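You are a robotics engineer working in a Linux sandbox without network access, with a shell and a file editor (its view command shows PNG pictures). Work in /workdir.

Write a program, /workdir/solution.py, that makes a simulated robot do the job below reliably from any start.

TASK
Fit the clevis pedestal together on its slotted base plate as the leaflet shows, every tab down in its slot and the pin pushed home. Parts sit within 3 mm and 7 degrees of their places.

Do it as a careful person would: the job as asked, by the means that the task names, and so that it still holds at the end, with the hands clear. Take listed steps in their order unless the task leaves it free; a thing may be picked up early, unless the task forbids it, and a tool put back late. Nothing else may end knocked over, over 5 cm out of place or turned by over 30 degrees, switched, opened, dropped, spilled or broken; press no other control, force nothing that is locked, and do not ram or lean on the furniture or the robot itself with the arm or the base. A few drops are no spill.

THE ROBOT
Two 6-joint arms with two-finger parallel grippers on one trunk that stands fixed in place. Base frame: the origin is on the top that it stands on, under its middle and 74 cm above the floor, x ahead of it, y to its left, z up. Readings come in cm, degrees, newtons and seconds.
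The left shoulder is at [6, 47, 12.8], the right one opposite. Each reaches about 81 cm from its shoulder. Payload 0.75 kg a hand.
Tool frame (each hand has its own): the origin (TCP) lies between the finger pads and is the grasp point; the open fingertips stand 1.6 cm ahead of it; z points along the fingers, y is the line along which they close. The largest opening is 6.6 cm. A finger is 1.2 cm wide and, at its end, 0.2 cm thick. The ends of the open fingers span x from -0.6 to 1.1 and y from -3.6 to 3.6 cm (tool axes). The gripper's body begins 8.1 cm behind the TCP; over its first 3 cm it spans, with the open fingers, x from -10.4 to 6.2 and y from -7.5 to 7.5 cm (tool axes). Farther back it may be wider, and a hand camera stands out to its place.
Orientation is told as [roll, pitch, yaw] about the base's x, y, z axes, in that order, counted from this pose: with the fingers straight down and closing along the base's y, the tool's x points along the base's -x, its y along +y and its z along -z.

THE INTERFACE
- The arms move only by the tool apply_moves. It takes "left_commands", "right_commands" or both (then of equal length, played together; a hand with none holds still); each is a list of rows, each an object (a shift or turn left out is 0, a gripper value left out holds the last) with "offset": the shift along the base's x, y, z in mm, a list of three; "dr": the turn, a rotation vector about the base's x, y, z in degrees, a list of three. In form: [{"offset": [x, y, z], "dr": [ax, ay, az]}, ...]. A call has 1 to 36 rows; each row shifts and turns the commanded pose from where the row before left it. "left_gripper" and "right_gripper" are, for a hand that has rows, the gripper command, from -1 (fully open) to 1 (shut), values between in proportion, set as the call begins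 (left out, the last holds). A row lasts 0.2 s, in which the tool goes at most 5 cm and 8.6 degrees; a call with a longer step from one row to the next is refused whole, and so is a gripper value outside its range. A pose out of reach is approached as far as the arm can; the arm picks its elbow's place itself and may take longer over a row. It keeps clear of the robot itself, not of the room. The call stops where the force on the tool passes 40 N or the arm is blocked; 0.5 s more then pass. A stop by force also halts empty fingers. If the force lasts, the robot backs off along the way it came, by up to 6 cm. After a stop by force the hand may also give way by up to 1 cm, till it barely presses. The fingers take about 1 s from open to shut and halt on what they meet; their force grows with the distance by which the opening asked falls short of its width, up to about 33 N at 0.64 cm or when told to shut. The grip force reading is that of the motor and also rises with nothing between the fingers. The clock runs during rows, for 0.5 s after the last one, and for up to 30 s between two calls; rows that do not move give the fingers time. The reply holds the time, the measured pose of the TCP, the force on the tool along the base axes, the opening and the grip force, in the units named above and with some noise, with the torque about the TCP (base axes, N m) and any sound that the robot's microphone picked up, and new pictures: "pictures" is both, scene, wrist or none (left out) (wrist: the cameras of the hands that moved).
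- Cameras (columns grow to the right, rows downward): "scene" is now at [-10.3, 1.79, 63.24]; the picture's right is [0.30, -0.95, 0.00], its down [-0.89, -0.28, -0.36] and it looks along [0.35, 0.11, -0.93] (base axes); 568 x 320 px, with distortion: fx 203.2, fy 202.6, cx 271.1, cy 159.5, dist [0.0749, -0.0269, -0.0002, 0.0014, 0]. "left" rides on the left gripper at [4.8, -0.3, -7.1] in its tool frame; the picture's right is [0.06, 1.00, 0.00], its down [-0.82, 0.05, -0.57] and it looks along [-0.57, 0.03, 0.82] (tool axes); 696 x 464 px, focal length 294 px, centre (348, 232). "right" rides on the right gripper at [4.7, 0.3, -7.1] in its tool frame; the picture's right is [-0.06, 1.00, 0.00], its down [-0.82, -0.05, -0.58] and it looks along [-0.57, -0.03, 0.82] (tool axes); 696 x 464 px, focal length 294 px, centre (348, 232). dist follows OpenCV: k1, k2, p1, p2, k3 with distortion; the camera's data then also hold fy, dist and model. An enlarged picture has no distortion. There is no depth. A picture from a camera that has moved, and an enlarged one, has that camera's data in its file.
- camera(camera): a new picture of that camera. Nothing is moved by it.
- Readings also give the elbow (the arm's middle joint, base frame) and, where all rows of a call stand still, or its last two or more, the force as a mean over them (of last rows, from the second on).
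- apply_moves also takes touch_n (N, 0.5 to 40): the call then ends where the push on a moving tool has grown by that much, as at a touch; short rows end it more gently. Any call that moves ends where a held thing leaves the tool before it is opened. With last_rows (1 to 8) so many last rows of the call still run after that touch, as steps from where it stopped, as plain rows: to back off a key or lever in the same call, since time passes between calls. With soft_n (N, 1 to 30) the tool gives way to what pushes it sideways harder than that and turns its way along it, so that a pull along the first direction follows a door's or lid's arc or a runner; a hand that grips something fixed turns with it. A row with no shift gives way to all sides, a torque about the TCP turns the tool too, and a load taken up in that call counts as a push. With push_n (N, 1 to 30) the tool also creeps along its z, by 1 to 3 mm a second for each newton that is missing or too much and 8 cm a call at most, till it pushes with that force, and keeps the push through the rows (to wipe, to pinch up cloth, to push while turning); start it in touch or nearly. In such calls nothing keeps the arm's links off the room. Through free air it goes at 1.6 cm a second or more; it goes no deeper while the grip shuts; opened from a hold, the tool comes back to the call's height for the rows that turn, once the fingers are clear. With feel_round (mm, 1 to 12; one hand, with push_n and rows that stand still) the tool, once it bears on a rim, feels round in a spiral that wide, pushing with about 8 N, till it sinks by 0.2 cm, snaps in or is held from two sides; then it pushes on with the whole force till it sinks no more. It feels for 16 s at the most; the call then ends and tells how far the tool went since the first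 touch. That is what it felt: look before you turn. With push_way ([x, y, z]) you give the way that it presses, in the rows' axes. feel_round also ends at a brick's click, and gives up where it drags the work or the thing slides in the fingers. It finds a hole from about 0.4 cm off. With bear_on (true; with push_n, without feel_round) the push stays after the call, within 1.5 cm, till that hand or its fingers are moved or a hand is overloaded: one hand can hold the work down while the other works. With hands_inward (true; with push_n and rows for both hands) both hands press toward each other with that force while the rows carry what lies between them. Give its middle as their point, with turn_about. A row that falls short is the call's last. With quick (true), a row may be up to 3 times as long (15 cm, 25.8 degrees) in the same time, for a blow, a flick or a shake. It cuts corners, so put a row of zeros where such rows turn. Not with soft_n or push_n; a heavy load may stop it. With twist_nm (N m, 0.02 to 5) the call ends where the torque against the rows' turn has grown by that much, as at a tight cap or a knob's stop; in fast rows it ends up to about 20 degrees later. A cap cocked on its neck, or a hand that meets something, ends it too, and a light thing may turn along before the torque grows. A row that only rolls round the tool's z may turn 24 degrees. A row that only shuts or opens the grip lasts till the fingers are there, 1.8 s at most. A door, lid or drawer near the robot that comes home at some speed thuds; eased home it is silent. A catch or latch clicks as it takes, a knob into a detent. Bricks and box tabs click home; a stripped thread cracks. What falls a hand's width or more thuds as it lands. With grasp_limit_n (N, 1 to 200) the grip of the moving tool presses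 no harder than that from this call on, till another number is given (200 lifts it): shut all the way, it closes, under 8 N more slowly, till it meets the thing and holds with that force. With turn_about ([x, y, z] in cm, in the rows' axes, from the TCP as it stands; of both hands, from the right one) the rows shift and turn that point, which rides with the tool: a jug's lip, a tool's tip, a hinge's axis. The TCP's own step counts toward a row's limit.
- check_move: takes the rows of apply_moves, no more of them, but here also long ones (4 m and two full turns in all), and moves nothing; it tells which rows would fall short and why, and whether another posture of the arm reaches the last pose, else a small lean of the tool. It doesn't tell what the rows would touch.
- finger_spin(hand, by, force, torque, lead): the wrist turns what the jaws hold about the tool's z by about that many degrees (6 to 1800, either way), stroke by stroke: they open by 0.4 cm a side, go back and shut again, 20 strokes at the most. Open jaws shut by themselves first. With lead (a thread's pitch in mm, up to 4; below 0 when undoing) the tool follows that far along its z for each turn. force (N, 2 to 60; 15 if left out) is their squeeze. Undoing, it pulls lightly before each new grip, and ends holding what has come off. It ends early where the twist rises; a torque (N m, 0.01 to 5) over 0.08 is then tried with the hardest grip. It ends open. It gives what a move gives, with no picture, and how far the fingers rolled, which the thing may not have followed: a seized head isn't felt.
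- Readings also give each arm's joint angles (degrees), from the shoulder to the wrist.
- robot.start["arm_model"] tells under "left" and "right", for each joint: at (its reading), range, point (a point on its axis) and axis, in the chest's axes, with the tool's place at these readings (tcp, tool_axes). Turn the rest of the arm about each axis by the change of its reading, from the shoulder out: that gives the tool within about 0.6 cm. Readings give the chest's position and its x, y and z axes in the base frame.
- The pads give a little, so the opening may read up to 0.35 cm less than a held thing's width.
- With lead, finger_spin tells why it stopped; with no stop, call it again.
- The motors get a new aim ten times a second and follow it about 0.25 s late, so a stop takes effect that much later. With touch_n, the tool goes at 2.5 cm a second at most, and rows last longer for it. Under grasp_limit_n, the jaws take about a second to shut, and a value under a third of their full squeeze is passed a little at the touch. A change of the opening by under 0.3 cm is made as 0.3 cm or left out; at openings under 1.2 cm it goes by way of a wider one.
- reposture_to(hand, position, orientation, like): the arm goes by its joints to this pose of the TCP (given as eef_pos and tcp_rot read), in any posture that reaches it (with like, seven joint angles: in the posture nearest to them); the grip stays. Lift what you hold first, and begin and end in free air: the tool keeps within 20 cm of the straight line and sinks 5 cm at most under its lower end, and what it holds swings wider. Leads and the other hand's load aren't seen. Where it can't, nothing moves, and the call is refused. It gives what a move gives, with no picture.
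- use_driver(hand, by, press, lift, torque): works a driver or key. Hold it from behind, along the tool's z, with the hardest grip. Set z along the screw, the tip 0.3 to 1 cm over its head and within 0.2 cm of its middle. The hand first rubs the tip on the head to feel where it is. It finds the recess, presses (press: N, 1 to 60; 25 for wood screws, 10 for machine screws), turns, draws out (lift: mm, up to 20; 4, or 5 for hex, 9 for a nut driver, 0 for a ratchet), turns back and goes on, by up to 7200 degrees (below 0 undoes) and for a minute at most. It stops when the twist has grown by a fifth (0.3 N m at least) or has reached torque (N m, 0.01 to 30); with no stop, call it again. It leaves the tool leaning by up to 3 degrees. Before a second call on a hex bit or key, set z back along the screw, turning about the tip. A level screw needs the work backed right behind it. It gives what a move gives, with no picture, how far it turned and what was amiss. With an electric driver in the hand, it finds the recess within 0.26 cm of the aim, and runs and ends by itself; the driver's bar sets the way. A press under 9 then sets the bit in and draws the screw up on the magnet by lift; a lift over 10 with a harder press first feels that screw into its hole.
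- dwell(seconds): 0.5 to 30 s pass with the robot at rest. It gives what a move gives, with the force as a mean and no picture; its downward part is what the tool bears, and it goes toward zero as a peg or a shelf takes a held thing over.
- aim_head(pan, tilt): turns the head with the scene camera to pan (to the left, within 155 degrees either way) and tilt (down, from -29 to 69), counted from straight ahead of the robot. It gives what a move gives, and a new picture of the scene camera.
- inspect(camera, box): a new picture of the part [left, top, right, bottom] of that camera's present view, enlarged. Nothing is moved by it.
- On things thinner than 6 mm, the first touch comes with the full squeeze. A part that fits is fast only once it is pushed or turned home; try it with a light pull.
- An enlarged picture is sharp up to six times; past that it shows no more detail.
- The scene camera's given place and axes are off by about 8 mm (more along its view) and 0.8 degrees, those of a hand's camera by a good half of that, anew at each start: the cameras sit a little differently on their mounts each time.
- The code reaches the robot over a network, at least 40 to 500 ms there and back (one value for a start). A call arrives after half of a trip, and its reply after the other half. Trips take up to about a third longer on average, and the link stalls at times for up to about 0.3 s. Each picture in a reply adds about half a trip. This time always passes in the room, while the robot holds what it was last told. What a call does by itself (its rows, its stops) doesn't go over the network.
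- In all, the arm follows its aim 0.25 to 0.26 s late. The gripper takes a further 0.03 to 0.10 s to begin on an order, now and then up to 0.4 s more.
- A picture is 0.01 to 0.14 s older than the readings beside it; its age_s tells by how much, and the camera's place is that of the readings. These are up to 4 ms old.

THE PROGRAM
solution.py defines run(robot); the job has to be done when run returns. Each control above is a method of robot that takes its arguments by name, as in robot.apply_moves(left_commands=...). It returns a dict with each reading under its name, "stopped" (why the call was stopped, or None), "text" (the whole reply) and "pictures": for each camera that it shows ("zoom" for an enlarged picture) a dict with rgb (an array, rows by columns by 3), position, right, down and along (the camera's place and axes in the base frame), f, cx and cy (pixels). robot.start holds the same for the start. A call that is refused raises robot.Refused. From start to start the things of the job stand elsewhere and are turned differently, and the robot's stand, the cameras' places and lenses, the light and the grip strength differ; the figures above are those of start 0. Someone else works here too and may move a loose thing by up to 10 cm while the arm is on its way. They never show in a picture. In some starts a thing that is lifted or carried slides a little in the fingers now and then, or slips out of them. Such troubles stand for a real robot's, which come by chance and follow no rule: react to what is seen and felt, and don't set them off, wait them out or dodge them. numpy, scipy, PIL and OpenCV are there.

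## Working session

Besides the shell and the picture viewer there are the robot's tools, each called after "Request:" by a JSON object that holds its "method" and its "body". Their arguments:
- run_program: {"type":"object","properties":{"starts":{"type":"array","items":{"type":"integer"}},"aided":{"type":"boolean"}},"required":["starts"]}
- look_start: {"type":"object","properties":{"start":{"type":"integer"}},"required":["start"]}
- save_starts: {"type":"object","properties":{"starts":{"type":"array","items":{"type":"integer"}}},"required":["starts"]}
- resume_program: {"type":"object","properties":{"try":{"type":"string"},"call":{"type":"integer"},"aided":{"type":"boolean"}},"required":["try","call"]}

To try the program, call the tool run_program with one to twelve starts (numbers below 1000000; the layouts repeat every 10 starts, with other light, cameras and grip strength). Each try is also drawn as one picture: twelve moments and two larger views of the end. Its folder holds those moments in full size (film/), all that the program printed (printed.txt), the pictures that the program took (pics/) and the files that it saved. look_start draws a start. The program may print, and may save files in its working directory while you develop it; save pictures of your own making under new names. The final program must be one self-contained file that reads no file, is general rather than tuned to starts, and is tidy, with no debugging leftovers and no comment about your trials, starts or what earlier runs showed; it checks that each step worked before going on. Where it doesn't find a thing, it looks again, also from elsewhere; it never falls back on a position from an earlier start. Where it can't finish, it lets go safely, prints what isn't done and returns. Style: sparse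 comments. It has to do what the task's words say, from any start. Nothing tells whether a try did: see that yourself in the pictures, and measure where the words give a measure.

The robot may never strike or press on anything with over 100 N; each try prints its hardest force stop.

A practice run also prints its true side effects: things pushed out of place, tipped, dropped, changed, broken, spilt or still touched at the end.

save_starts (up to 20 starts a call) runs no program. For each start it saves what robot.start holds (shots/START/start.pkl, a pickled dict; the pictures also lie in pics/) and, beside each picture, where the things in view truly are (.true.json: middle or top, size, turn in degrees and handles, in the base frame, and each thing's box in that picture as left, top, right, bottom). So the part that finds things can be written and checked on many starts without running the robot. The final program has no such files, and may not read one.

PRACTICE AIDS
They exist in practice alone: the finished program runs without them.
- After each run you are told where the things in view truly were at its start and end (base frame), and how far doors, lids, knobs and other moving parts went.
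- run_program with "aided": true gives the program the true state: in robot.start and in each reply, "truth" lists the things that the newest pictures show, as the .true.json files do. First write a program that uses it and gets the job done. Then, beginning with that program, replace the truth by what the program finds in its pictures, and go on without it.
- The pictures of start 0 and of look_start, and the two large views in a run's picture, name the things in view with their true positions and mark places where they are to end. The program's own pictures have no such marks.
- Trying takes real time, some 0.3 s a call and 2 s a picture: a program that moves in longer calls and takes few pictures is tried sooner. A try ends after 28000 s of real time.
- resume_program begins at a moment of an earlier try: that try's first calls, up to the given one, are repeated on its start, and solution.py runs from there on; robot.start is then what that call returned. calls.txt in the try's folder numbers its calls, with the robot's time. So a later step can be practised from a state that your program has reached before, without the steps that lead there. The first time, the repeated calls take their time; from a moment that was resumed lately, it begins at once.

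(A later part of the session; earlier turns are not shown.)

```bash
cd /workdir && wc -l src/* && cat src/a_geom.py src/b_shape.py src/c_parts.py
```

```text
    86 src/a_geom.py
   258 src/b_shape.py
   159 src/c_parts.py
   213 src/d_vision.py
   246 src/e_arm.py
   158 src/f_rig.py
   203 src/fa_survey.py
   199 src/g_bench.py
   256 src/h_plan.py
   229 src/i_eyes.py
   394 src/k_job.py
  2401 total
"""Fits the clevis pedestal together: edge models track the parts, one hand sets them, the other watches.

Lengths are in mm and angles in radians; poses are 4x4 matrices in the base frame.
"""
from contextlib import suppress
from copy import copy
from functools import cached_property
from itertools import product

import cv2
import numpy as np
from scipy.spatial import ConvexHull, cKDTree
from scipy.spatial.transform import Rotation

DEG = np.pi / 180
X, Y, Z = np.eye(3)


# ---------------------------------------------------------------- geometry

def rot(w):
    return cv2.Rodrigues(np.asarray(w, float))[0]


def rotvec(R):
    return Rotation.from_matrix(R[:3, :3]).as_rotvec()


def pose(p=(0, 0, 0), R=None):
    T = np.eye(4)
    T[:3, 3] = p
    if R is not None:
        T[:3, :3] = R
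    return T


def level(x, y, z, yaw=0.0):
    return pose((x, y, z), rot(Z * yaw))


def inv(T):
    return pose(-T[:3, :3].T @ T[:3, 3], T[:3, :3].T)


def carry(T, p):
    return np.asarray(p, float) @ T[:3, :3].T + T[:3, 3]


def shifted(T, d):
    return pose(T[:3, 3] + d, T[:3, :3])


def motion(twist, pivot):
    """The rigid motion that turns by twist[3:] about the pivot and shifts by twist[:3]."""
    R = rot(twist[3:])
    return pose(pivot + twist[:3] - R @ pivot, R)


def gap(A, B):
    """Shift and turn that lead from pose B to pose A."""
    return np.r_[A[:3, 3] - B[:3, 3], rotvec(A[:3, :3] @ B[:3, :3].T)]


def yaw_of(T):
    return np.arctan2(T[1, 0], T[0, 0])


def wrap(a, period=2 * np.pi):
    return (a + period / 2) % period - period / 2


def norm(v):
    return float(np.linalg.norm(v))


def unit(v):
    return v / (np.linalg.norm(v, axis=-1, keepdims=True) + 1e-12)


def spread(mm, degrees, axes=None):
    """Square root of a pose covariance with these deviations along and about the axes."""
    R = np.eye(3) if axes is None else axes[:3, :3]
    sigma = np.r_[np.ones(3) * mm, np.ones(3) * degrees * DEG]
    return (np.kron(np.eye(2), R) * sigma)[:, sigma > 0]


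# ---------------------------------------------------------------- shapes

FLAT = np.eye(3)
UPRIGHT = np.array([X, Z, -Y]).T
LENGTHWISE = np.array([Y, Z, X]).T


def pieces(length, step):
    n = max(1, round(length / step))
    return [((i + 0.5) / n, length / n) for i in range(n)]


def thinned(points, cell):
    return points[np.unique(np.floor(points / cell), axis=0, return_index=True)[1]]


class Section:
    """A solid that is given by a plane outline with holes."""
    CELL = 0.2

    def __init__(self, loops, axes, step):
        self.loops = []
        for k, loop in enumerate(np.array(loop, float) for loop in loops):
            area = cv2.contourArea(loop.astype(np.float32), oriented=True)
            self.loops.append(loop if (area > 0) == (k == 0) else loop[::-1])
        self.axes, self.step, self.corner = axes, step, self.loops[0].min(0) - self.CELL
        mask = np.zeros(np.ceil(np.ptp(self.loops[0], axis=0) / self.CELL).astype(int)[::-1] + 3, np.uint8)
        for k, loop in enumerate(self.loops):
            corners = np.round((loop - self.corner) / self.CELL * 16).astype(np.int32)
            cv2.fillPoly(mask, [corners], int(k == 0), shift=4)
        self.solid = cv2.erode(mask, np.ones((3, 3), np.uint8), iterations=2).astype(bool)

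    def corners(self):
        """Each corner with the side after it and the direction of the side before it."""
        for loop in self.loops:
            sides = np.roll(loop, -1, 0) - loop
            yield from zip(loop, sides, unit(np.roll(sides, 1, 0)))

    def edges(self):
        """Rows of point, tangent, both faces' normals, length and kind (0 convex, 1 concave, 2 smooth)."""
        rows = np.array(list(self.rows()))
        rows[:, :12] = (rows[:, :12].reshape(-1, 4, 3) @ self.axes.T).reshape(-1, 12)
        return rows

    def hides(self, eye, points):
        eye = np.broadcast_to(eye @ self.axes, points.shape)
        ray = points @ self.axes - eye
        ray[np.abs(ray) < 1e-9] = 1e-9
        a, b = (self.low + 0.2 - eye) / ray, (self.high - 0.2 - eye) / ray
        near = np.maximum(np.minimum(a, b).max(1), 0)
        far = np.minimum(np.maximum(a, b).min(1), 1 - 0.5 / np.linalg.norm(ray, axis=1))
        hidden = near < far
        if hidden.any():
            t = near[hidden, None] + (far - near)[hidden, None] * np.linspace(0, 1, 20)
            cell = (self.flatten(eye[hidden, None] + t[..., None] * ray[hidden, None]) - self.corner) / self.CELL
            cell = (cell + 0.5).astype(int).clip(0, np.array(self.solid.shape[::-1]) - 1)
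            hidden[hidden] = self.solid[cell[..., 1], cell[..., 0]].any(1)
        return hidden


class Prism(Section):
    """The outline drawn out from w0 to w1 along the third axis."""

    def __init__(self, loops, w0, w1, axes=FLAT, step=1.5):
        super().__init__(loops, axes, step)
        self.low, self.high = np.r_[self.loops[0].min(0), w0], np.r_[self.loops[0].max(0), w1]

    def flatten(self, p):
        return p[..., :2]

    def cloud(self):
        inside = np.argwhere(self.solid[::15, ::15])[:, ::-1] * 15 * self.CELL + self.corner
        faces = [np.c_[inside, np.full(len(inside), w)] @ self.axes.T for w in (self.low[2], self.high[2])]
        return thinned(np.vstack([self.edges()[:, :3], *faces]), 3)

    def rows(self):
        w0, w1 = self.low[2], self.high[2]
        for a, side, s in self.corners():
            t = unit(side)
            for part, length in pieces(norm(side), self.step):
                for w, up in ((w0, -1), (w1, 1)):
                    yield [*(a + side * part), w, *t, 0, 0, 0, up, t[1], -t[0], 0, length, 0]
            kind = 2 if s @ t > np.cos(32 * DEG) else int(s[0] * t[1] < s[1] * t[0])
            for part, length in pieces(w1 - w0, self.step):
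                yield [*a, w0 + (w1 - w0) * part, 0, 0, 1, s[1], -s[0], 0, t[1], -t[0], 0, length, kind]


class Lathe(Section):
    """An outline of radius and height, spun about the third axis."""

    def __init__(self, profile, axes=FLAT, step=1.5):
        super().__init__([profile], axes, step)
        (_, w0), (r, w1) = self.loops[0].min(0), self.loops[0].max(0)
        self.low, self.high = np.array([-r, -r, w0]), np.array([r, r, w1])

    def flatten(self, p):
        return np.stack([np.hypot(p[..., 0], p[..., 1]), p[..., 2]], -1)

    def cloud(self):
        return thinned(self.edges()[:, :3], 3)

    def rows(self):
        def spin(r, w, angle):
            return r * np.cos(angle), r * np.sin(angle), w

        half = np.pi / 48
        for a, side, s in self.corners():
            t = unit(side)
            for angle in np.arange(48) * 2 * half:
                if a[0] > 0:
                    yield [*spin(*a, angle), *spin(1, 0, angle + np.pi / 2), *spin(s[1], -s[0], angle),
                           *spin(t[1], -t[0], angle), 2 * half * a[0], int(s[0] * t[1] < s[1] * t[0])]
                for part, length in pieces(norm(side), self.step) if side[1] else ():
                    yield [*spin(*(a + side * part), angle), *spin(*t, angle), *spin(t[1], -t[0], angle - half),
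                           *spin(t[1], -t[0], angle + half), length, 2]


class Hull:
    """A convex body that has no edges to look for."""

    def __init__(self, corners):
        self.hull = ConvexHull(corners)
        planes = np.unique(self.hull.equations.round(4), axis=0)
        self.normals, self.offsets = planes[:, :3], planes[:, 3]

    def edges(self):
        return np.zeros((0, 14))

    def cloud(self):
        points = []
        for a, b, c in self.hull.points[self.hull.simplices]:
            n = int(max(norm(a - b), norm(b - c), norm(c - a)) / 14) + 1
            points += [a + (b - a) * i / n + (c - a) * j / n for i in range(n + 1) for j in range(n + 1 - i)]
        return thinned(np.vstack([self.hull.points, points]), 8)

    def distance(self, points):
        return (self.normals @ points.T + self.offsets[:, None]).max(0)

    def hides(self, eye, points):
        rate = (points - eye) @ self.normals.T
        rate[np.abs(rate) < 1e-9] = 1e-9
        t = -(self.normals @ eye + self.offsets) / rate
        enters = np.where(rate < 0, t, 0).max(1)
        return (enters > 0) & (enters < np.where(rate > 0, t, 1).min(1).clip(None, 1))


class Wire:
    """A line that shows from every side and hides nothing."""

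    def __init__(self, corners, step=1.5):
        self.corners, self.step = np.array(corners, float), step

    def edges(self):
        return np.array([[*(a + (b - a) * part), *unit(b - a), *Z, *-Z, length, 0]
                         for a, b in zip(self.corners, self.corners[1:])
                         for part, length in pieces(norm(b - a), self.step)])

    def hides(self, eye, points):
        return np.zeros(len(points), bool)


class Shape:
    def __init__(self, *solids):
        self.solids = solids
        self.rows = np.vstack([solid.edges() for solid in solids])

    @cached_property
    def cloud(self):
        return np.vstack([solid.cloud() for solid in self.solids])

    @cached_property
    def middle(self):
        return self.cloud.mean(0)

    @cached_property
    def radius(self):
        return np.linalg.norm(self.cloud - self.middle, axis=1).max()

    @cached_property
    def envelope(self):
        low, high = self.cloud.min(0), self.cloud.max(0)
        return Shape(Hull(list(product(*zip(low, high)))))

    def outline(self, eye):
        """Points, tangents and lengths of the edges that are turned toward the eye."""
        rows = self.rows
        to_eye = unit(eye - rows[:, :3])
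        a, b = (to_eye * rows[:, 6:9]).sum(1), (to_eye * rows[:, 9:12]).sum(1)
        rows = rows[np.choose(rows[:, 13].astype(int), [np.maximum(a, b) > 0.05, np.minimum(a, b) > 0.05, a * b < 0])]
        return rows[:, :3], rows[:, 3:6], rows[:, 12]


class Body:
    def __init__(self, shape, T):
        self.shape, self.T = shape, T

    @property
    def at(self):
        return self.T[:3, 3]

    @property
    def middle(self):
        return carry(self.T, self.shape.middle)

    @property
    def cloud(self):
        return carry(self.T, self.shape.cloud)

    def hides(self, eye, points):
        back = inv(self.T)
        eye, points = carry(back, eye), carry(back, points)
        return np.any([solid.hides(eye, points) for solid in self.shape.solids], axis=0)


def over(body, point):
    return bool(body.hides(point + 300 * Z, (point - 300 * Z)[None])[0])


def clearance(hulls, points):
    """How near the points come to bodies that are made of hulls."""
    return min(solid.distance(local).min(initial=1e3) for body in hulls
               for local in [carry(inv(body.T), points)] for solid in body.shape.solids)


def block(x0, x1, y0, y1, z0, z1):
    return [(x, y, z) for x in (x0, x1) for y in (y0, y1) for z in (z0, z1)]


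def arc(x, y, rx, ry, start, end, n):
    a = np.linspace(start, end, n) * DEG
    return list(zip(x + rx * np.cos(a), y + ry * np.sin(a)))


def circle(x, y, r, n=32):
    return arc(x, y, r, r, 0, 360, n + 1)[:-1]


def box(x, y, w, h):
    return [(x - w / 2, y - h / 2), (x + w / 2, y - h / 2), (x + w / 2, y + h / 2), (x - w / 2, y + h / 2)]


def rounded(w, h, r):
    corners = [(1, 1), (-1, 1), (-1, -1), (1, -1)]
    return [p for k, (i, j) in enumerate(corners)
            for p in arc(i * (w / 2 - r), j * (h / 2 - r), r, r, 90 * k, 90 * k + 90, 5)]


def tab(x, width, z, reach, chamfer=1.2):
    """Outline of a tab on the edge at z, from left to right."""
    a, b, c = x - width / 2, x + width / 2, z + reach - np.sign(reach) * chamfer
    return [(a, z), (a, c), (a + chamfer, z + reach), (b - chamfer, z + reach), (b, c), (b, z)]


def notch(x, width, z, end, lead=2.0):
    a, b, c = x - width / 2, x + width / 2, z + np.sign(end - z) * lead
    return [(a - lead, z), (a, c), (a, end), (b, end), (b, c), (b + lead, z)]


# ---------------------------------------------------------------- the parts

PLATE, TAB, WEB = 6.0, 5.5, 50.0
PAIR = (-1, 1)


def upright(outline, *holes, thickness=5.0):
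    return Shape(Prism([outline, *holes], -thickness / 2, thickness / 2, UPRIGHT, 1.0))


WEB_SLOTS = [box(23 * i, 18 * j, 22.5, 5.5) for i in PAIR for j in PAIR]
BASE = Shape(Prism([rounded(190, 130, 3.5), *WEB_SLOTS, *(box(66 * i, 0, 24.5, 5.5) for i in PAIR),
                    *(box(45 * i, 40 * j, 5.5, 16.5) for i in (-1, 0, 1) for j in PAIR),
                    *(circle(78 * i, 48 * j, 7.25) for i in PAIR for j in PAIR)], -PLATE, 0))
TOP = Shape(Prism([rounded(120, 56, 3.2), *WEB_SLOTS, *(box(13 * i, 0, 6.5, 20.5) for i in PAIR)], -3, 3, step=1.0))
LONG = upright([(-60, 0), *tab(-23, 22, 0, -TAB), *tab(23, 22, 0, -TAB), (60, 0)]
               + [(-60, WEB), *notch(-45, 5.6, WEB, 24.7), *tab(-23, 22, WEB, TAB), *notch(0, 5.6, WEB, 24.7),
                  *tab(23, 22, WEB, TAB), *notch(45, 5.6, WEB, 24.7), (60, WEB)][::-1])
CROSS = upright([(-55, 0), *tab(-40, 16, 0, -TAB), *notch(-18, 5.6, 0, 25.3), *notch(18, 5.6, 0, 25.3),
                 *tab(40, 16, 0, -TAB), (55, 0), (55, 8), (28, WEB), (-28, WEB), (-55, 8)])
GUSSET = upright([(-20, 0), *tab(-2, 24, 0, -TAB), (20, 0), (20, 8), (-8, 44), (-20, 44)])
LUG_SIDE = [(22, 0), (19.9, 27.5), (18.1, 34.5), (13.7, 40.5), (7.3, 44.5)]
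LUG = upright([*tab(0, 20, 0, -TAB), *LUG_SIDE, (0, 46), *((-x, z) for x, z in LUG_SIDE[::-1])],
              circle(0, 26, 8.4), thickness=6.0)
BOSS = Shape(Lathe([(4.4, -TAB), (5.8, -TAB), (7, -4.3), (7, 0), (11, 0), (11, 13), (10, 14), (5.3, 14), (4.4, 13.1)]))
PIN = Shape(Lathe([(0, -14), (10.5, -14), (12, -12.5), (12, 0), (8, 0), (8, 53.5), (5.5, 56), (0, 56)], LENGTHWISE))


TABLE, STEEL, WOOD, BRASS = range(4)
TIP = np.array([2.7, 0, 16])


def spun(axis, count):
    return [rot(axis * 2 * np.pi * k / count) for k in range(count)]


def rails(length, thickness=5.0):
    return Shape(*(Prism([box(0, side * (thickness / 2 + 3.6), length, 5)], -TAB, 8.5) for side in PAIR))


def pinch(middle, axis, width, depth, cost, count=48, first=None):
    """Fingertip poses from all round that close along the axis and go past the middle by the depth."""
    first = (X if axis[2] else -Z) if first is None else first
    aheads = [R @ first for R in spun(axis, count)]
    return [(pose(middle + ahead * depth, np.array([np.cross(axis, ahead) * side, axis * side, ahead]).T), width, cost)
            for side in PAIR for ahead in aheads]


def faces(shape, *places):
    """Pinches on a plate's faces: at the given places and costs and, dearer, all over it."""
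    plate, = shape.solids
    axis, width = np.abs(plate.axes[:, 2]), (plate.high - plate.low)[2]
    found = [row for *place, cost in places for row in pinch(plate.axes[:, :2] @ place, axis, width, 0, cost)]
    inner = cv2.distanceTransform(plate.solid.astype(np.uint8), cv2.DIST_L2, 3) * plate.CELL > 3
    for cell in np.argwhere(inner[26::50, 26::50]) * 50 + 26:
        middle = plate.axes[:, :2] @ (cell[::-1] * plate.CELL + plate.corner)
        rows = pinch(middle, axis, width, 0, 1.6 + norm(middle - shape.middle) / 30, 24)
        behind = np.array([carry(T, -8 * Z) for T, _, _ in rows])
        deep = plate.hides(behind + 9 * axis, behind - 9 * axis)
        found += [(T, width, cost + 1.5 * (not good)) for (T, _, cost), good in zip(rows, deep)]
    return found


def rims(shape):
    """Pinches across a plate wherever its outline gives flat fingertips a steady hold: deep, or short of its far face."""
    plate, = shape.solids
    normal, corners, found = np.abs(plate.axes[:, 2]), plate.loops[0] @ plate.axes[:, :2].T, []
    outline = np.vstack([np.linspace(a, b, int(4 * norm(b - a)) + 2) for a, b in zip(corners, np.roll(corners, 1, 0))])
    for R, lever in product(spun(normal, 48)[:24], range(-54, 55, 3)):
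        axis, across = R @ X, R @ np.cross(normal, X)
        along, aside = outline @ axis, np.abs((outline - shape.middle) @ across - lever)
        narrow, wide = along[aside < 2], along[aside < 6]
        if len(narrow) and max(20, np.ptp(wide) - 0.7) < np.ptp(narrow) < WIDEST - 4:
            pointed = sum((np.abs(wide - end) < 0.4).sum() < 16 for end in (wide.min(), wide.max()))
            middle = axis * (wide.min() + wide.max()) / 2 + across * (shape.middle @ across + lever)
            for T, *rest, cost in pinch(middle, axis, np.ptp(wide), 0, 1.2 + abs(lever) / 26 + 0.5 * pointed, 18, normal):
                steep, slant = normal @ T[:3, 2], normal @ T[:3, 0]
                found += [(shifted(T, 8 * T[:3, 2]), *rest, cost),
                          (shifted(T, normal * np.sign(steep) * (2.2 - 4.7 * abs(slant))), *rest, cost + 0.6)]
    return found


class Kind:
    """A sort of part.

    seats: its places on the base plate; out: the way out of them; gates: how far out it meets each opening;
    berth: how far along its own x it keeps off its neighbour while it comes down;
    short: how far out the fingers have to leave it; crown: where it is pressed home;
    turns: the rotations that leave it alike; rests: how it can stand or lie; rack: what holds it on a board;
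    pinches: poses of the fingertips on it, each with the width held and a cost.
    """

    def __init__(self, name, shape, seats, turns, rests, rack=None, pinches=(), crown=(0, 0, 0),
                 gates=(TAB,), out=Z, berth=0, short=0, hues=(STEEL,)):
        self.name, self.shape, self.seats, self.rests, self.rack, self.berth = name, shape, seats, rests, rack, berth
        self.crown, self.gates, self.out, self.short, self.hues = np.array(crown), gates, out, short, hues
        self.turns = np.array([pose(R=R) for R in turns])
        self.centre = np.mean(turns, axis=0) @ shape.middle
        self.footing = -(rack or shape).cloud[:, 2].min()
        tips, self.widths, self.costs = map(np.array, zip(*pinches))
        self.grips = tips @ pose(-TIP)

    def heights(self, turns, raised):
        """Of the part's middle in these attitudes, on the table or on a board."""
        bare = -(turns[:, 2] @ (self.shape.cloud - self.shape.middle).T).min(1)
        return PLATE + np.where(turns[:, 2, 2] > 0.999, self.shape.middle[2] + self.footing, bare) if raised else bare


SIDES = [FLAT, UPRIGHT, UPRIGHT.T]
PLINTH = Kind('base plate', BASE, [], spun(Z, 2), [FLAT], None,
              [row for j in PAIR for middle, axis in (((78, 58.8 * j, -2), Y), ((88.8, 48 * j, -2), X))
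               for row in pinch(middle, axis, 12.4, 2, 0)])
STEPS = [
    Kind('long web', LONG, [level(0, 18 * j, 0) for j in PAIR], spun(Z, 2), SIDES, rails(121),
         faces(LONG, (0, 29, 0), (23, 28, 0.6), (0, 13, 0.5), (44, 13, 1.5)) + rims(LONG), (0, 0, WEB)),
    Kind('cross web', CROSS, [level(45 * i, 0, 0, np.pi / 2) for i in (-1, 0, 1)], spun(Z, 2), SIDES, rails(111),
         faces(CROSS, (2, 33, 0), (0, 20, 0.5), (33, 15, 1.5)) + rims(CROSS), (0, 0, WEB), gates=(WEB, 24.7, TAB)),
    Kind('end gusset', GUSSET, [level(68, 0, 0), level(-68, 0, 0, np.pi)], [FLAT], SIDES, rails(51),
         faces(GUSSET, (-5, 18, 0), (-1, 14, 0), (-10, 26, 0.3), (5, 12, 0.3), (-10, 9, 0.4), (8, 10, 0.5))
         + rims(GUSSET), (-13, 0, 44), berth=10),
    Kind('threaded boss', BOSS, [level(78 * i, 48 * j, 0) for i in PAIR for j in PAIR], spun(Z, 24), spun(X, 4)[:3],
         None, pinch(9 * Z, Y, 22, 4.5, 0) + pinch(4.25 * Z, Z, 19.5, 7, 1) + pinch(5 * Z, Y, 22, 4, 0.8), (0, 0, 14),
         hues=(WOOD, STEEL)),
    Kind('top plate', TOP, [level(0, 0, WEB + 3)], [a @ b for a in spun(Z, 2) for b in spun(X, 2)], [FLAT],
         Shape(*(Prism([box(36 * i, 0, 8, 44)], -15, -3) for i in PAIR)),
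         faces(TOP, (42, 0, 1), (0, 12, 1)) + pinch(0 * X, Y, 56, 2, 0.6) + pinch(11 * X, Y, 56, 6, 0) + rims(TOP),
         (0, 0, 3)),
    Kind('clevis lug', LUG, [level(13 * i, 0, WEB + PLATE, np.pi / 2) for i in PAIR], spun(Z, 2), SIDES, rails(51, 6),
         faces(LUG, (0, 27, 0), (0, 12, 0.2), (12, 18, 0.5)) + rims(LUG), (0, 0, 46)),
    Kind('clevis pin', PIN, [level(-16, 0, WEB + PLATE + 26)], spun(X, 24), [FLAT],
         Shape(*(Prism([box(x, 0, 8, 26)], -16, 0.5) for x in (8, 32))),
         pinch(-7 * X, Y, 24, 5, 0) + pinch(20 * X, Y, 16, 4, 0) + pinch(33 * X, Y, 16, 4, 0.2)
         + pinch(45 * X, Y, 16, 5, 0.5), (-14, 0, 0), gates=(56, 30), out=-X, short=9, hues=(BRASS,)),
]


class Part(Body):
    def __init__(self, kind, T):
        super().__init__(kind.shape, T)
        self.kind, self.seat, self.home, self.stray, self.tries, self.presses = kind, None, True, False, 0, 0


def nearest(kind, T, to):
    """The pose that looks like T and is turned least from the other."""
    return T @ kind.turns[np.einsum('ij,kji->k', to[:3, :3].T @ T[:3, :3], kind.turns[:, :3, :3]).argmax()]


def deviation(kind, T, to):
    """By how much such a part is shifted and turned from one pose to the other."""
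    turn = rotvec(inv(to) @ nearest(kind, T, to))
    if len(kind.turns) > 4:
        turn = np.cross(turn, kind.out)
    return norm(carry(T, kind.centre) - carry(to, kind.centre)), norm(turn)


def misfit(kind, T, to):
    return np.dot(deviation(kind, T, to), (1, kind.shape.radius))
```

```bash
cd /workdir && cat src/e_arm.py src/h_plan.py
```

```text
# ---------------------------------------------------------------- the arms

DOWN = np.diag([-1.0, 1, -1])
WIDEST = 66.0
JOINTS = [0, 1, 3, 4, 5, 6]
STIFFNESS = np.array([57, 160, 175, 52, 120, 8]) * 1000.0
# By how much each joint sags, and by how much more it trails for friction.
LAG = np.array([[0, -0.95, -0.55, 0, 0, 0], [0.3, 0.6, 0.45, 0.12, 0.14, 0.28]]).T * DEG
LAG_RANGE = np.c_[np.full(6, 2 * DEG), 0.6 * LAG[:, 1]]


class Trouble(Exception):
    pass


class Link:
    """The robot and its newest readings."""

    def __init__(self, robot):
        self.robot, self.readings = robot, robot.start

    def call(self, control, **arguments):
        try:
            reply = getattr(self.robot, control)(**arguments)
        except self.robot.Refused as refusal:
            raise Trouble(f'{control} was refused: {refusal}')
        count(control, reply)  #D
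        if 'left_eef_pos' in reply:
            self.readings = reply
        return reply


class Chain:
    """An arm's kinematics."""

    def __init__(self, model, chest):
        self.rest, self.limits = (np.array(model[key])[JOINTS] * DEG for key in ('at', 'range'))
        self.axes, self.points = unit(np.array(model['axis'])[JOINTS]), np.array(model['point'])[JOINTS] * 10 + chest
        self.tool = pose(np.array(model['tcp']) * 10 + chest,
                         Rotation.from_matrix(np.array(model['tool_axes']).T).as_matrix())
        self.shoulder, elbow, wrist = self.points[[1, 2, 4]]
        self.wrist = carry(inv(self.tool), wrist)
        self.span = norm(elbow - self.shoulder) + norm(wrist - elbow)

    def frames(self, q):
        """The tool's pose, and each joint's axis and a point on it."""
        R, t, axes, points = np.eye(3), np.zeros(3), np.empty((6, 3)), np.empty((6, 3))
        for k, angle in enumerate(q - self.rest):
            axes[k], points[k] = R @ self.axes[k], R @ self.points[k] + t
            R = R @ rot(self.axes[k] * angle)
            t = points[k] - R @ self.points[k]
        return pose(t, R) @ self.tool, axes, points

    def forward(self, q):
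        return self.frames(q)[0]

    def twists(self, q, pivot):
        _, axes, points = self.frames(q)
        return np.vstack([np.cross(axes, pivot - points).T, axes.T])

    def inverse(self, T, q):
        for _ in range(40):
            now, axes, points = self.frames(q)
            J = np.vstack([np.cross(axes, now[:3, 3] - points).T / 300, axes.T])
            step = np.linalg.solve(J.T @ J + 1e-7 * np.eye(6), J.T @ (gap(T, now) / [300, 300, 300, 1, 1, 1]))
            size = np.abs(step).max()
            q = q + step * min(1, 0.5 / (size + 1e-12))
            if size < 1e-5:
                break
        return q

    def forearm(self, T):
        """A frame at the wrist whose z points to the elbow."""
        ray = carry(T, self.wrist) - self.shoulder
        side = unit(np.cross(Z, ray))
        along = unit(np.cross(unit(ray), side) * max(self.span ** 2 - ray @ ray, 0) ** 0.5 - ray)
        return pose(self.shoulder + ray, np.array([np.cross(side, along), side, along]).T)

    def drawn_in(self, T):
        """The pose, moved toward the shoulder on the level if it is too far away."""
        ray = carry(T, self.wrist) - self.shoulder
        excess = norm(ray[:2]) - max((0.975 * self.span) ** 2 - ray[2] ** 2, 0) ** 0.5
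        return shifted(T, -unit(ray * [1, 1, 0]) * max(excess, 0))

    def posture(self, T):
        """Joint angles that reach T with room to spare, or None."""
        ray = carry(T, self.wrist) - self.shoulder
        if norm(ray) > 0.985 * self.span or norm(ray[:2]) < 110:
            return None
        q = self.inverse(T, np.array([np.arctan2(ray[1], ray[0]) * self.axes[0, 2], 0.3, 1.5, 0, 1.2, 0]))
        q = wrap(q if wrap(q[4]) > 0 else q * [1, 1, 1, 1, -1, 1] + [0, 0, 0, np.pi, 0, np.pi])
        inside = (q > self.limits[:, 0] + 4 * DEG).all() and (q < self.limits[:, 1] - 4 * DEG).all()
        regular = q[4] > 15 * DEG and abs(q[3]) < 120 * DEG
        return q if inside and regular and norm(gap(T, self.forward(q))) < 0.01 else None


class Arm:
    """Moves one hand to true poses, allowing for the offsets, the sag and the friction of its joints."""

    def __init__(self, link, name):
        self.link, self.name = link, name
        start = link.robot.start
        self.chain = Chain(start['arm_model'][name], np.array(start['chest position']) * 10)
        self.side = np.sign(self.chain.shoulder[1])
        self.offsets = np.zeros(6)
        self.lose_aim()
        self.lag, self.lag_cov = LAG.copy(), np.tile(np.diag([0.3, 0.15]) ** 2 * DEG ** 2, (6, 1, 1))
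        self.opening, self.load, self.hold, self.taken = WIDEST, None, None, None
        self.shunned, self.stops = [], 0

    def reading(self, key):
        return np.array(self.link.readings[f'{self.name}_{key}'], float)

    def told(self):
        turn = Rotation.from_euler('xyz', self.reading('tcp_rot'), degrees=True).as_matrix()
        return pose(self.reading('eef_pos') * 10, turn @ DOWN)

    def joints(self, told=None):
        return self.chain.inverse(self.told() if told is None else told, self.reading('joint angles')[JOINTS] * DEG)

    @property
    def T(self):
        return self.chain.forward(self.joints() + self.offsets)

    @property
    def width(self):
        return float(self.reading('width')) * 10

    def reaches(self, T):
        return self.chain.posture(T) is not None

    def allowed(self, T, opening):
        """Whether the robot lets fingers that are so far open come this near to the arm's own foot."""
        inward = (self.chain.shoulder - T[:3, 3]) * [1, 1, 0]
        if norm(inward) > 200:
            return True
        wider = T[:3, 1] * np.sign(T[:3, 1] @ inward) * (opening - self.width) / 2
        T = self.chain.forward(self.chain.posture(T) - self.offsets)
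        T = shifted(T, wider + 12 * unit(inward))
        way = [self.aim, pose(T[:3, 3] - 60 * unit(inward) + 120 * Z, T[:3, :3]), T]
        rows = [{'offset': step[:3].tolist(), 'dr': (step[3:] / DEG).tolist()} for step in map(gap, way[1:], way)]
        return 'no clear posture' not in self.link.call('check_move', **{self.name + '_commands': rows})['text']

    def anchor(self):
        """Commands the present pose by the joints, where the commanded pose is not known exactly."""
        if self.adrift:
            aim = shifted(self.told(), 5 * Z)
            with suppress(Trouble):
                self.link.call('reposture_to', hand=self.name, position=(aim[:3, 3] / 10).tolist(),
                               orientation=self.reading('tcp_rot').tolist())
                self.aim, self.drift, self.adrift = aim, np.zeros(6), False

    def lose_aim(self):
        self.aim, self.drift, self.adrift = self.told(), np.zeros(6), True

    def send(self, aims, **options):
        """Plays the commanded poses, one to a row; tells whether they all ran."""
        rows = []
        for aim in aims:
            step = gap(aim, self.aim)
            count = int(max(norm(step[:3]) / 48, norm(step[3:]) / (8.3 * DEG))) + 1
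            rows += [{'offset': (step[:3] / count).tolist(), 'dr': (step[3:] / DEG / count).tolist()}] * count
            self.aim = aim
        options[self.name + '_gripper'] = float(np.clip(1 - 2 * self.opening / WIDEST, -1, 1))
        for first in range(0, len(rows), 36):
            options[self.name + '_commands'] = rows[first:first + 36]
            stopped = self.link.call('apply_moves', **options)['stopped']
            if stopped or self.load and self.width < 2:
                self.lose_aim()
                self.stops += 1
                raise Trouble(stopped or f'the {self.name} hand has lost its load')

    def grip(self, opening, **options):
        self.opening = opening
        self.send([self.aim], **options)
        self.lag_cov[:, 0, 0] += (0.1 * DEG) ** 2

    def follow(self, path, learn):
        """Leads the joints through the path, each commanded ahead by what it is known to trail."""
        far, aims = min(norm((path[-1] - path[0])[1:5]), 0.5), []
        self.lag += (LAG - self.lag) * far
        for before, q in zip(path, path[1:]):
            self.drift = np.clip(self.drift + (q - before) / (0.02 * DEG), -1, 1)
            aims.append(self.chain.forward(q + self.lag[:, 0] + self.lag[:, 1] * self.drift))
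        self.send(aims)
        self.lag_cov += np.diag([0.04 + 0.5 * far, 0.02 + 0.05 * far]) ** 2 * DEG ** 2
        short = (path[-1] - self.joints()).clip(-DEG, DEG)
        for k in np.nonzero((np.abs(self.drift) == 1) & learn & (not self.adrift))[0]:
            h, cov = np.array([1, self.drift[k]]), self.lag_cov[k]
            gain = cov @ h / (h @ cov @ h + ((0.07 + 0.2 * far) * DEG) ** 2)
            self.lag[k] += gain * short[k]
            self.lag_cov[k] = cov - np.outer(gain, h @ cov)
        self.lag = self.lag.clip(LAG - LAG_RANGE, LAG + LAG_RANGE)

    def line(self, q, goal, speed, finish):
        """Joint angles along a straight line, with steps that begin gently and end at about finish mm."""
        q, end = q + self.offsets, self.chain.posture(goal)
        start = self.chain.forward(q)
        if end is None or norm(gap(goal, start) / [60, 60, 60, 0.3, 0.3, 0.3]) < 1:
            end = self.chain.inverse(goal, q)
        if norm(gap(goal, self.chain.forward(end))) > 0.1:
            raise Trouble(f'a pose is out of the {self.name} arm\'s reach')
        length = max(norm(gap(goal, start)[:3]), 280 * norm(gap(goal, start)[3:]), 200 * np.abs(end - q).max(), 0.01)
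        left, step = [0.0], min(finish, speed)
        while left[-1] + step < length:
            left.append(left[-1] + step)
            step = min(1.7 * step, speed, max(0.5 * (length - left[-1]), 8))
        path = []
        for part in 1 - np.array(left[::-1]) / length:
            between = q + (end - q) * part
            T = pose(start[:3, 3] + (goal - start)[:3, 3] * part, self.chain.forward(between)[:3, :3])
            path.append(self.chain.inverse(T, between) - self.offsets)
        return path

    def move(self, *goals, speed=40.0, finish=1.0, learn=True):
        path = [self.joints()]
        for k, goal in enumerate(goals, 1):
            path += self.line(path[-1], goal, speed, finish if k == len(goals) else 6.0)
        self.follow(path, learn)

    def bear(self, steps, point):
        """Plays rows of a tool pose and the force and torque that the tool is to exert at one of its points."""
        q, aims = self.joints() + self.offsets, []
        for T, wrench in steps:
            q = self.chain.inverse(T, q)
            strain = self.chain.twists(q, carry(T, point)).T @ np.r_[wrench, 0, 0, 0][:6] / STIFFNESS
            aims.append(self.chain.forward(q - self.offsets + self.lag[:, 0] + strain))
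        self.drift = np.zeros(6)
        self.send(aims)

    def feel(self, way):
        """Has the robot feel round for the opening on whose rim the load bears."""
        self.link.call('apply_moves', push_n=6, feel_round=3, push_way=way.tolist(),
                       **{self.name + '_commands': [{'offset': [0, 0, 0]}] * 2})
        note('    feel', self.link.readings['text'].split('head pan')[1][20:].strip().replace('\n', ' '))  #D
        self.lose_aim()

    def settle(self, goal, within=0.6, point=(0, 0, 0), tries=4):
        """Corrects until the given point of the tool is that near to its place."""
        for _ in range(tries):
            T = self.T
            if norm(carry(T, point) - carry(goal, point)) < within and norm(gap(T, goal)[3:]) < 0.7 * within * DEG:
                break
            self.move(goal, speed=3.0, finish=0.5)


# ---------------------------------------------------------------- choosing grips

SLACK, PLAY, STANDOFF = 8.0, 3.5, 14.0
DEAREST, LIFT = 20.0, 40 * Z
NO_WAY = 2 * DEAREST, []


def awkwardness(arm, tools):
    """A rough cost of each of these tool poses for the arm."""
    wrist = tools[..., :3, :3] @ arm.chain.wrist + tools[..., :3, 3] - arm.chain.shoulder
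    outward, ahead = unit(wrist * [1, 1, 0]), tools[..., :3, 2]
    aside, stretch = np.cross(Z, outward), np.linalg.norm(wrist, axis=-1) / arm.chain.span
    lean, roll = (np.arccos(c.clip(-1, 1)) for c in (-ahead[..., 2], (tools[..., :3, 1] * aside).sum(-1)))
    cost = ((lean / (40 * DEG)) ** 2 + 2 * (ahead * aside).sum(-1) ** 2 + 0.25 * (roll / (80 * DEG)) ** 3
            + (np.maximum(stretch - 0.88, 0) / 0.1) ** 2 + (np.maximum(stretch - 0.93, 0) / 0.017) ** 2)
    for T in arm.shunned:
        cost = cost + 4 * np.exp(-(((tools - T) / [0.5, 0.5, 0.5, 90]) ** 2).sum((-2, -1)))
    return np.where((stretch < 0.98) & (lean < 82 * DEG), cost, np.inf)


def backed(T, by):
    return T @ pose(-Z * by)


class Options:
    """What it costs an arm to hold a part in one of some poses, for each grip; guessed first, tested on demand.

    slacks: by how much each finger may stand off the part when open, the best first; away: the move that follows.
    """

    def __init__(self, arm, poses, grips, widths, slacks, points, away, extra=0.0):
        self.arm, self.poses, self.widths, self.slacks, self.points, self.away = arm, poses, widths, slacks, points, away
        self.grips, self.tools = grips, poses[:, None] @ grips
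        self.cost = np.maximum(awkwardness(arm, self.tools), awkwardness(arm, pose(away) @ self.tools) - 0.5) + extra
        self.holds = {}

    def test(self, hold):
        """What this hold costs more for want of room."""
        T = backed(hold.tool, 1.5 * (len(self.slacks) > 1))
        closing = [finger for width in np.arange(hold.width, hold.opening - 2, 5.5) for finger in hand(T, width)[:2]]
        room = Bench.room(hand(T, hold.opening) + closing, self.points)
        if (room > 0.4 and all(self.arm.reaches(P) for P in (T, shifted(T, self.away), backed(T, 35)))
                and all(Bench.room(hand(shifted(T, self.away * part), hold.width), self.points) > 0.4
                        for part in (0.2, 0.4, 0.6))
                and self.arm.allowed(T, hold.opening)):
            return 2.5 * max(1 - room / 5, 0) ** 2 + 0.4 * (self.slacks[0] - hold.slack)
        return np.inf

    def confirmed(self, grip):
        """The hold for this grip's best pose, if that has been tested; tests it if not."""
        k = self.cost[:, grip].argmin()
        if (k, grip) in self.holds:
            return self.holds[k, grip]
        holds = [Hold(self.arm, self.poses[k], self.grips[grip], self.widths[grip], slack, self.away)
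                 for slack in self.slacks]
        costs = [self.test(hold) for hold in holds]
        self.cost[k, grip] += min(costs)
        self.holds[k, grip] = holds[np.argmin(costs)]
        return None


class Hold:
    """An arm's grip on a part, and the part's pose for which it is meant."""

    def __init__(self, arm, T, grip, width, slack=SLACK, away=LIFT):
        self.arm, self.T, self.grip, self.width, self.slack, self.away = arm, T, grip, width, slack, away
        self.tool, self.opening = T @ grip, min(width + 2 * slack, WIDEST)


def cheapest(choices):
    """The cost and the hold that are best among all these options."""
    while choices and (best := min(choices, key=lambda options: options.cost.min())).cost.min() < DEAREST:
        if hold := best.confirmed(best.cost.min(0).argmin()):
            return best.cost.min(), hold
    return NO_WAY


def way_out(part, points):
    """The move that lifts a part: straight up, unless it has strayed and something is over it."""
    near = points[cKDTree(part.cloud).query(points, distance_upper_bound=30)[0] < 30]
    ways = [Z] + [Z + lean * R @ X for lean in (0.4, 1, 2.5) for R in spun(Z, 8) if part.stray and len(near)]
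    rubs = [(part.hides(part.middle - 3000 * way, near).sum() + 30) * (1 + norm(way[:2])) for way in ways]
    return unit(ways[np.argmin(rubs)]) * norm(LIFT)


def pressing(bench, part):
    """The hold whose fingertips stand just off the part's crown."""
    kind, out = part.kind, bench.rig.base[:3, :3] @ part.kind.out
    side, width = np.cross(kind.out, Y), 13.0 * (kind.shape is BOSS)
    tips = np.array([pose(kind.crown, rot(Y * a * DEG) @ np.array([side * s, Y * s, -kind.out]).T) @ pose(-TIP)
                     for a in range(-70, 71, 10) for s in PAIR])
    poses = np.array([shifted(T, out * STANDOFF) for T in bench.rig.base @ part.T @ kind.turns
                      if T[:3, :3] @ kind.out @ out > 0])
    slant = 3 * (1 + tips[:, :3, 2] @ kind.out)
    _, hold = cheapest([Options(arm, poses, tips, [width] * len(tips), [PLAY], bench.obstacles(), out * 10, slant)
                        for arm in bench.arms if not arm.load])
    if not hold:
        raise Trouble(f'no hand can press the {kind.name} home')
    return hold


def pulling(bench, plate):
    """A free hand's hold on the base plate, between a hole and the rim."""
    points, grips = bench.obstacles()[len(BASE.cloud):], PLINTH.grips
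    lever = np.abs((plate.T @ PLINTH.turns[:, None] @ grips)[..., 1, 3] - plate.at[1]) / 30
    slant = np.where(grips[:, 2, 2] < -0.95, 0, np.inf)
    return cheapest([Options(arm, plate.T @ PLINTH.turns, grips, PLINTH.widths, [2.5], points, LIFT, lever + slant)
                     for arm in bench.arms if not arm.load])[1]


class Planner:
    """Finds how a part gets from where it is into a seat: in one hand, or passed from one to the other."""

    def __init__(self, bench, part):
        self.bench, self.part, kind = bench, part, part.kind
        self.points, self.clearings = bench.obstacles(part), bench.clearings(part)
        self.grips, self.widths, self.costs = kind.grips, kind.widths, kind.costs.copy()
        holder = bench.holder(part)
        if holder:
            self.grips = np.concatenate([self.grips, inv(holder.hold)[None]])
            self.widths, self.costs = np.r_[self.widths, holder.width], np.r_[self.costs, 0]
        self.fitting = {len(kind.grips)}
        self.starts = self.options(part.T @ kind.turns, (SLACK, PLAY), way_out(part, self.points))
        for arm, start in self.starts.items():
            if holder or arm.load:
                start.cost[:] = np.inf
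            if arm is holder:
                start.cost[0, -1], start.holds[0, len(kind.grips)] = 0, Hold(arm, part.T, self.grips[-1], arm.width)

    def options(self, poses, slacks, away=LIFT, extra=lambda arm: 0):
        return {arm: Options(arm, poses, self.grips, self.widths, slacks, self.points, away, extra(arm))
                for arm in self.bench.arms}

    @cached_property
    def ends(self):
        base, kind = self.bench.rig.base, self.part.kind
        goals = np.concatenate([base @ shifted(seat, kind.out * kind.short) @ kind.turns
                                for seat in self.bench.vacant(kind)])
        return self.options(goals, [PLAY], base[:3, :3] @ kind.out * (kind.gates[0] + 25),
                            lambda arm: np.linalg.norm(goals[:, :3, 3] - arm.chain.shoulder, axis=1)[:, None] / 500)

    def fits(self, grip):
        """Whether the grip is known to keep the hand off the part; tests it if not."""
        if grip in self.fitting:
            return True
        self.fitting.add(grip)
        if clearance(hand(self.grips[grip], self.widths[grip] + 4), self.part.shape.cloud) < 0.8:
            self.costs[grip] = np.inf
        return False

    def direct(self, starts, ends):
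        """The cost and the holds of the best way in one hand."""
        arms = self.bench.arms
        while True:
            total = np.array([starts[arm].cost.min(0) + ends[arm].cost.min(0) + self.costs for arm in arms])
            if total.min() > DEAREST:
                return NO_WAY
            k, grip = np.unravel_index(total.argmin(), total.shape)
            start = self.fits(grip) and starts[arms[k]].confirmed(grip)
            if end := start and ends[arms[k]].confirmed(grip):
                return total.min(), [start, end]

    def shortlist(self, options, count):
        """The cheapest holds that stand the tests, not too much alike, with their costs."""
        found, left = [], np.zeros(len(self.costs))
        while len(found) < count:
            total = options.cost.min(0) + self.costs + left
            grip = total.argmin()
            if total[grip] > DEAREST:
                break
            if hold := self.fits(grip) and options.confirmed(grip):
                found.append((total[grip] - left[grip], hold))
                alike = np.abs(self.grips - self.grips[grip])[:, :3].max(1) < (0.2, 0.2, 0.2, 12)
                left = left + 1.5 * alike.all(1)
                left[grip] = np.inf
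        return found

    def set_down(self, spots, rests):
        turns = np.array([spin @ R for R in rests for spin in spun(Z, 24)])
        poses = np.array([pose((*spot, z), R) @ pose(-self.part.shape.middle)
                          for spot in spots for R, z in zip(turns, self.part.kind.heights(turns, False))])
        order, ways = np.arange(len(poses))[:, None] // len(turns) * 0.3, [NO_WAY]
        for arm, starts in self.starts.items():
            for cost, start in self.shortlist(starts, 12):
                more, end = cheapest([Options(arm, poses, start.grip[None], [start.width], (SLACK, PLAY), self.points,
                                              LIFT, order)])
                ways += [(cost + more, [start, end])] * bool(end)
        return min(ways, key=lambda way: way[0])

    def relayed(self):
        """By way of a bare place on the table, for a part that stands firmly; the holds end there."""
        for spot in self.clearings if self.part.shape is BOSS else ():
            cost, holds = self.set_down([spot], self.part.kind.rests[:1])
            if holds:
                again = self.options(holds[1].T @ self.part.kind.turns, [SLACK])
                yield cost + 2.5 + self.direct(again, self.ends)[0], holds

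    def meeting(self, giver, taker, turn):
        """The part's pose in which both hands can have it, low over a bare stretch of the table."""
        grips = giver.grip, turn @ taker.grip
        shut, nearing = hand(grips[0], giver.width + 2 * PLAY), hand(grips[1], taker.opening)
        pairs = (shut, hand(grips[1], taker.width)), (hand(grips[0], giver.width), nearing)
        if any(Bench.apart(*pair[::way]) < 4 for pair in pairs for way in PAIR):
            return None
        down, across = unit(grips[0][:3, 2] + grips[1][:3, 2]), unit(grips[0][:3, 2] - grips[1][:3, 2])
        world = np.array([-Z, -Y * giver.arm.side, np.cross(Z, Y * giver.arm.side)])
        R = world.T @ np.array([down, across, np.cross(down, across)])
        for rise, spot, yaw in product((55, 80, 110, 150), self.clearings, (0, 25, -25)):
            T = pose((*spot, rise), rot(Z * yaw * DEG) @ R) @ pose(-self.part.shape.middle)
            tools = [(arm, backed(T @ grip, by)) for arm, grip in zip((giver.arm, taker.arm), grips) for by in (0, 50)]
            if max(awkwardness(*tool) for tool in tools) < 5.5:
                hulls = [Body(body.shape, T @ body.T) for body in shut + nearing] + [Body(self.part.shape.envelope, T)]
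                if Bench.room(hulls, self.points) > 15 and all(arm.reaches(tool) for arm, tool in tools):
                    return T
        return None

    def passed(self, limit):
        options = []
        for arm in self.bench.arms:
            givers = self.shortlist(self.starts[arm], 36)
            takers = self.shortlist(self.ends[self.bench.other(arm)], 36) if givers else []
            for (a, giver), (b, taker) in product(givers, takers):
                grips = self.part.kind.turns @ taker.grip
                angles = np.arccos((grips[:, :3, 2] @ giver.grip[:3, 2]).clip(-1, 1)) / DEG
                tips = [T @ np.c_[TIP + np.outer(PAIR, Y) * hold.width / 2, (1, 1)].T
                        for T, hold in ((grips, taker), (giver.grip, giver))]
                apart = np.linalg.norm(tips[0][..., None] - tips[1][:, None], axis=1).min((1, 2))
                costs = a + b + 2.5 + ((angles - 105) / 40) ** 2 + 10 / (apart + 1)
                options += [(costs[k], giver, taker, self.part.kind.turns[k])
                            for k in np.nonzero((angles > 60) & (angles < 155) & (apart > 10) & (costs < limit))[0]]
        for cost, giver, taker, turn in sorted(options, key=lambda option: option[0])[:1500]:
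            T = self.meeting(giver, taker, turn)
            if T is not None:
                return cost, [giver, Hold(giver.arm, T, giver.grip, giver.width),
                              Hold(taker.arm, T @ turn, taker.grip, taker.width), taker]
        return NO_WAY

    def holds(self):
        """The holds from the first to the last, and whether they end at a seat."""
        (cost, holds), seated = self.direct(self.starts, self.ends), True
        for other in self.relayed() if cost > 5 else ():
            if other[0] < cost:
                (cost, holds), seated = other, False
        if cost > 6 and (other := self.passed(cost))[1]:
            (cost, holds), seated = other, True
        self.cost = cost  #D
        return (holds, seated) if holds else (self.aside(), False)

    def aside(self):
        """The holds that leave the part on a bare stretch of the table."""
        holds = self.set_down(self.clearings, self.part.kind.rests)[1]
        if not holds:
            raise Trouble(f'no grip suits the {self.part.kind.name}')
        return holds
```

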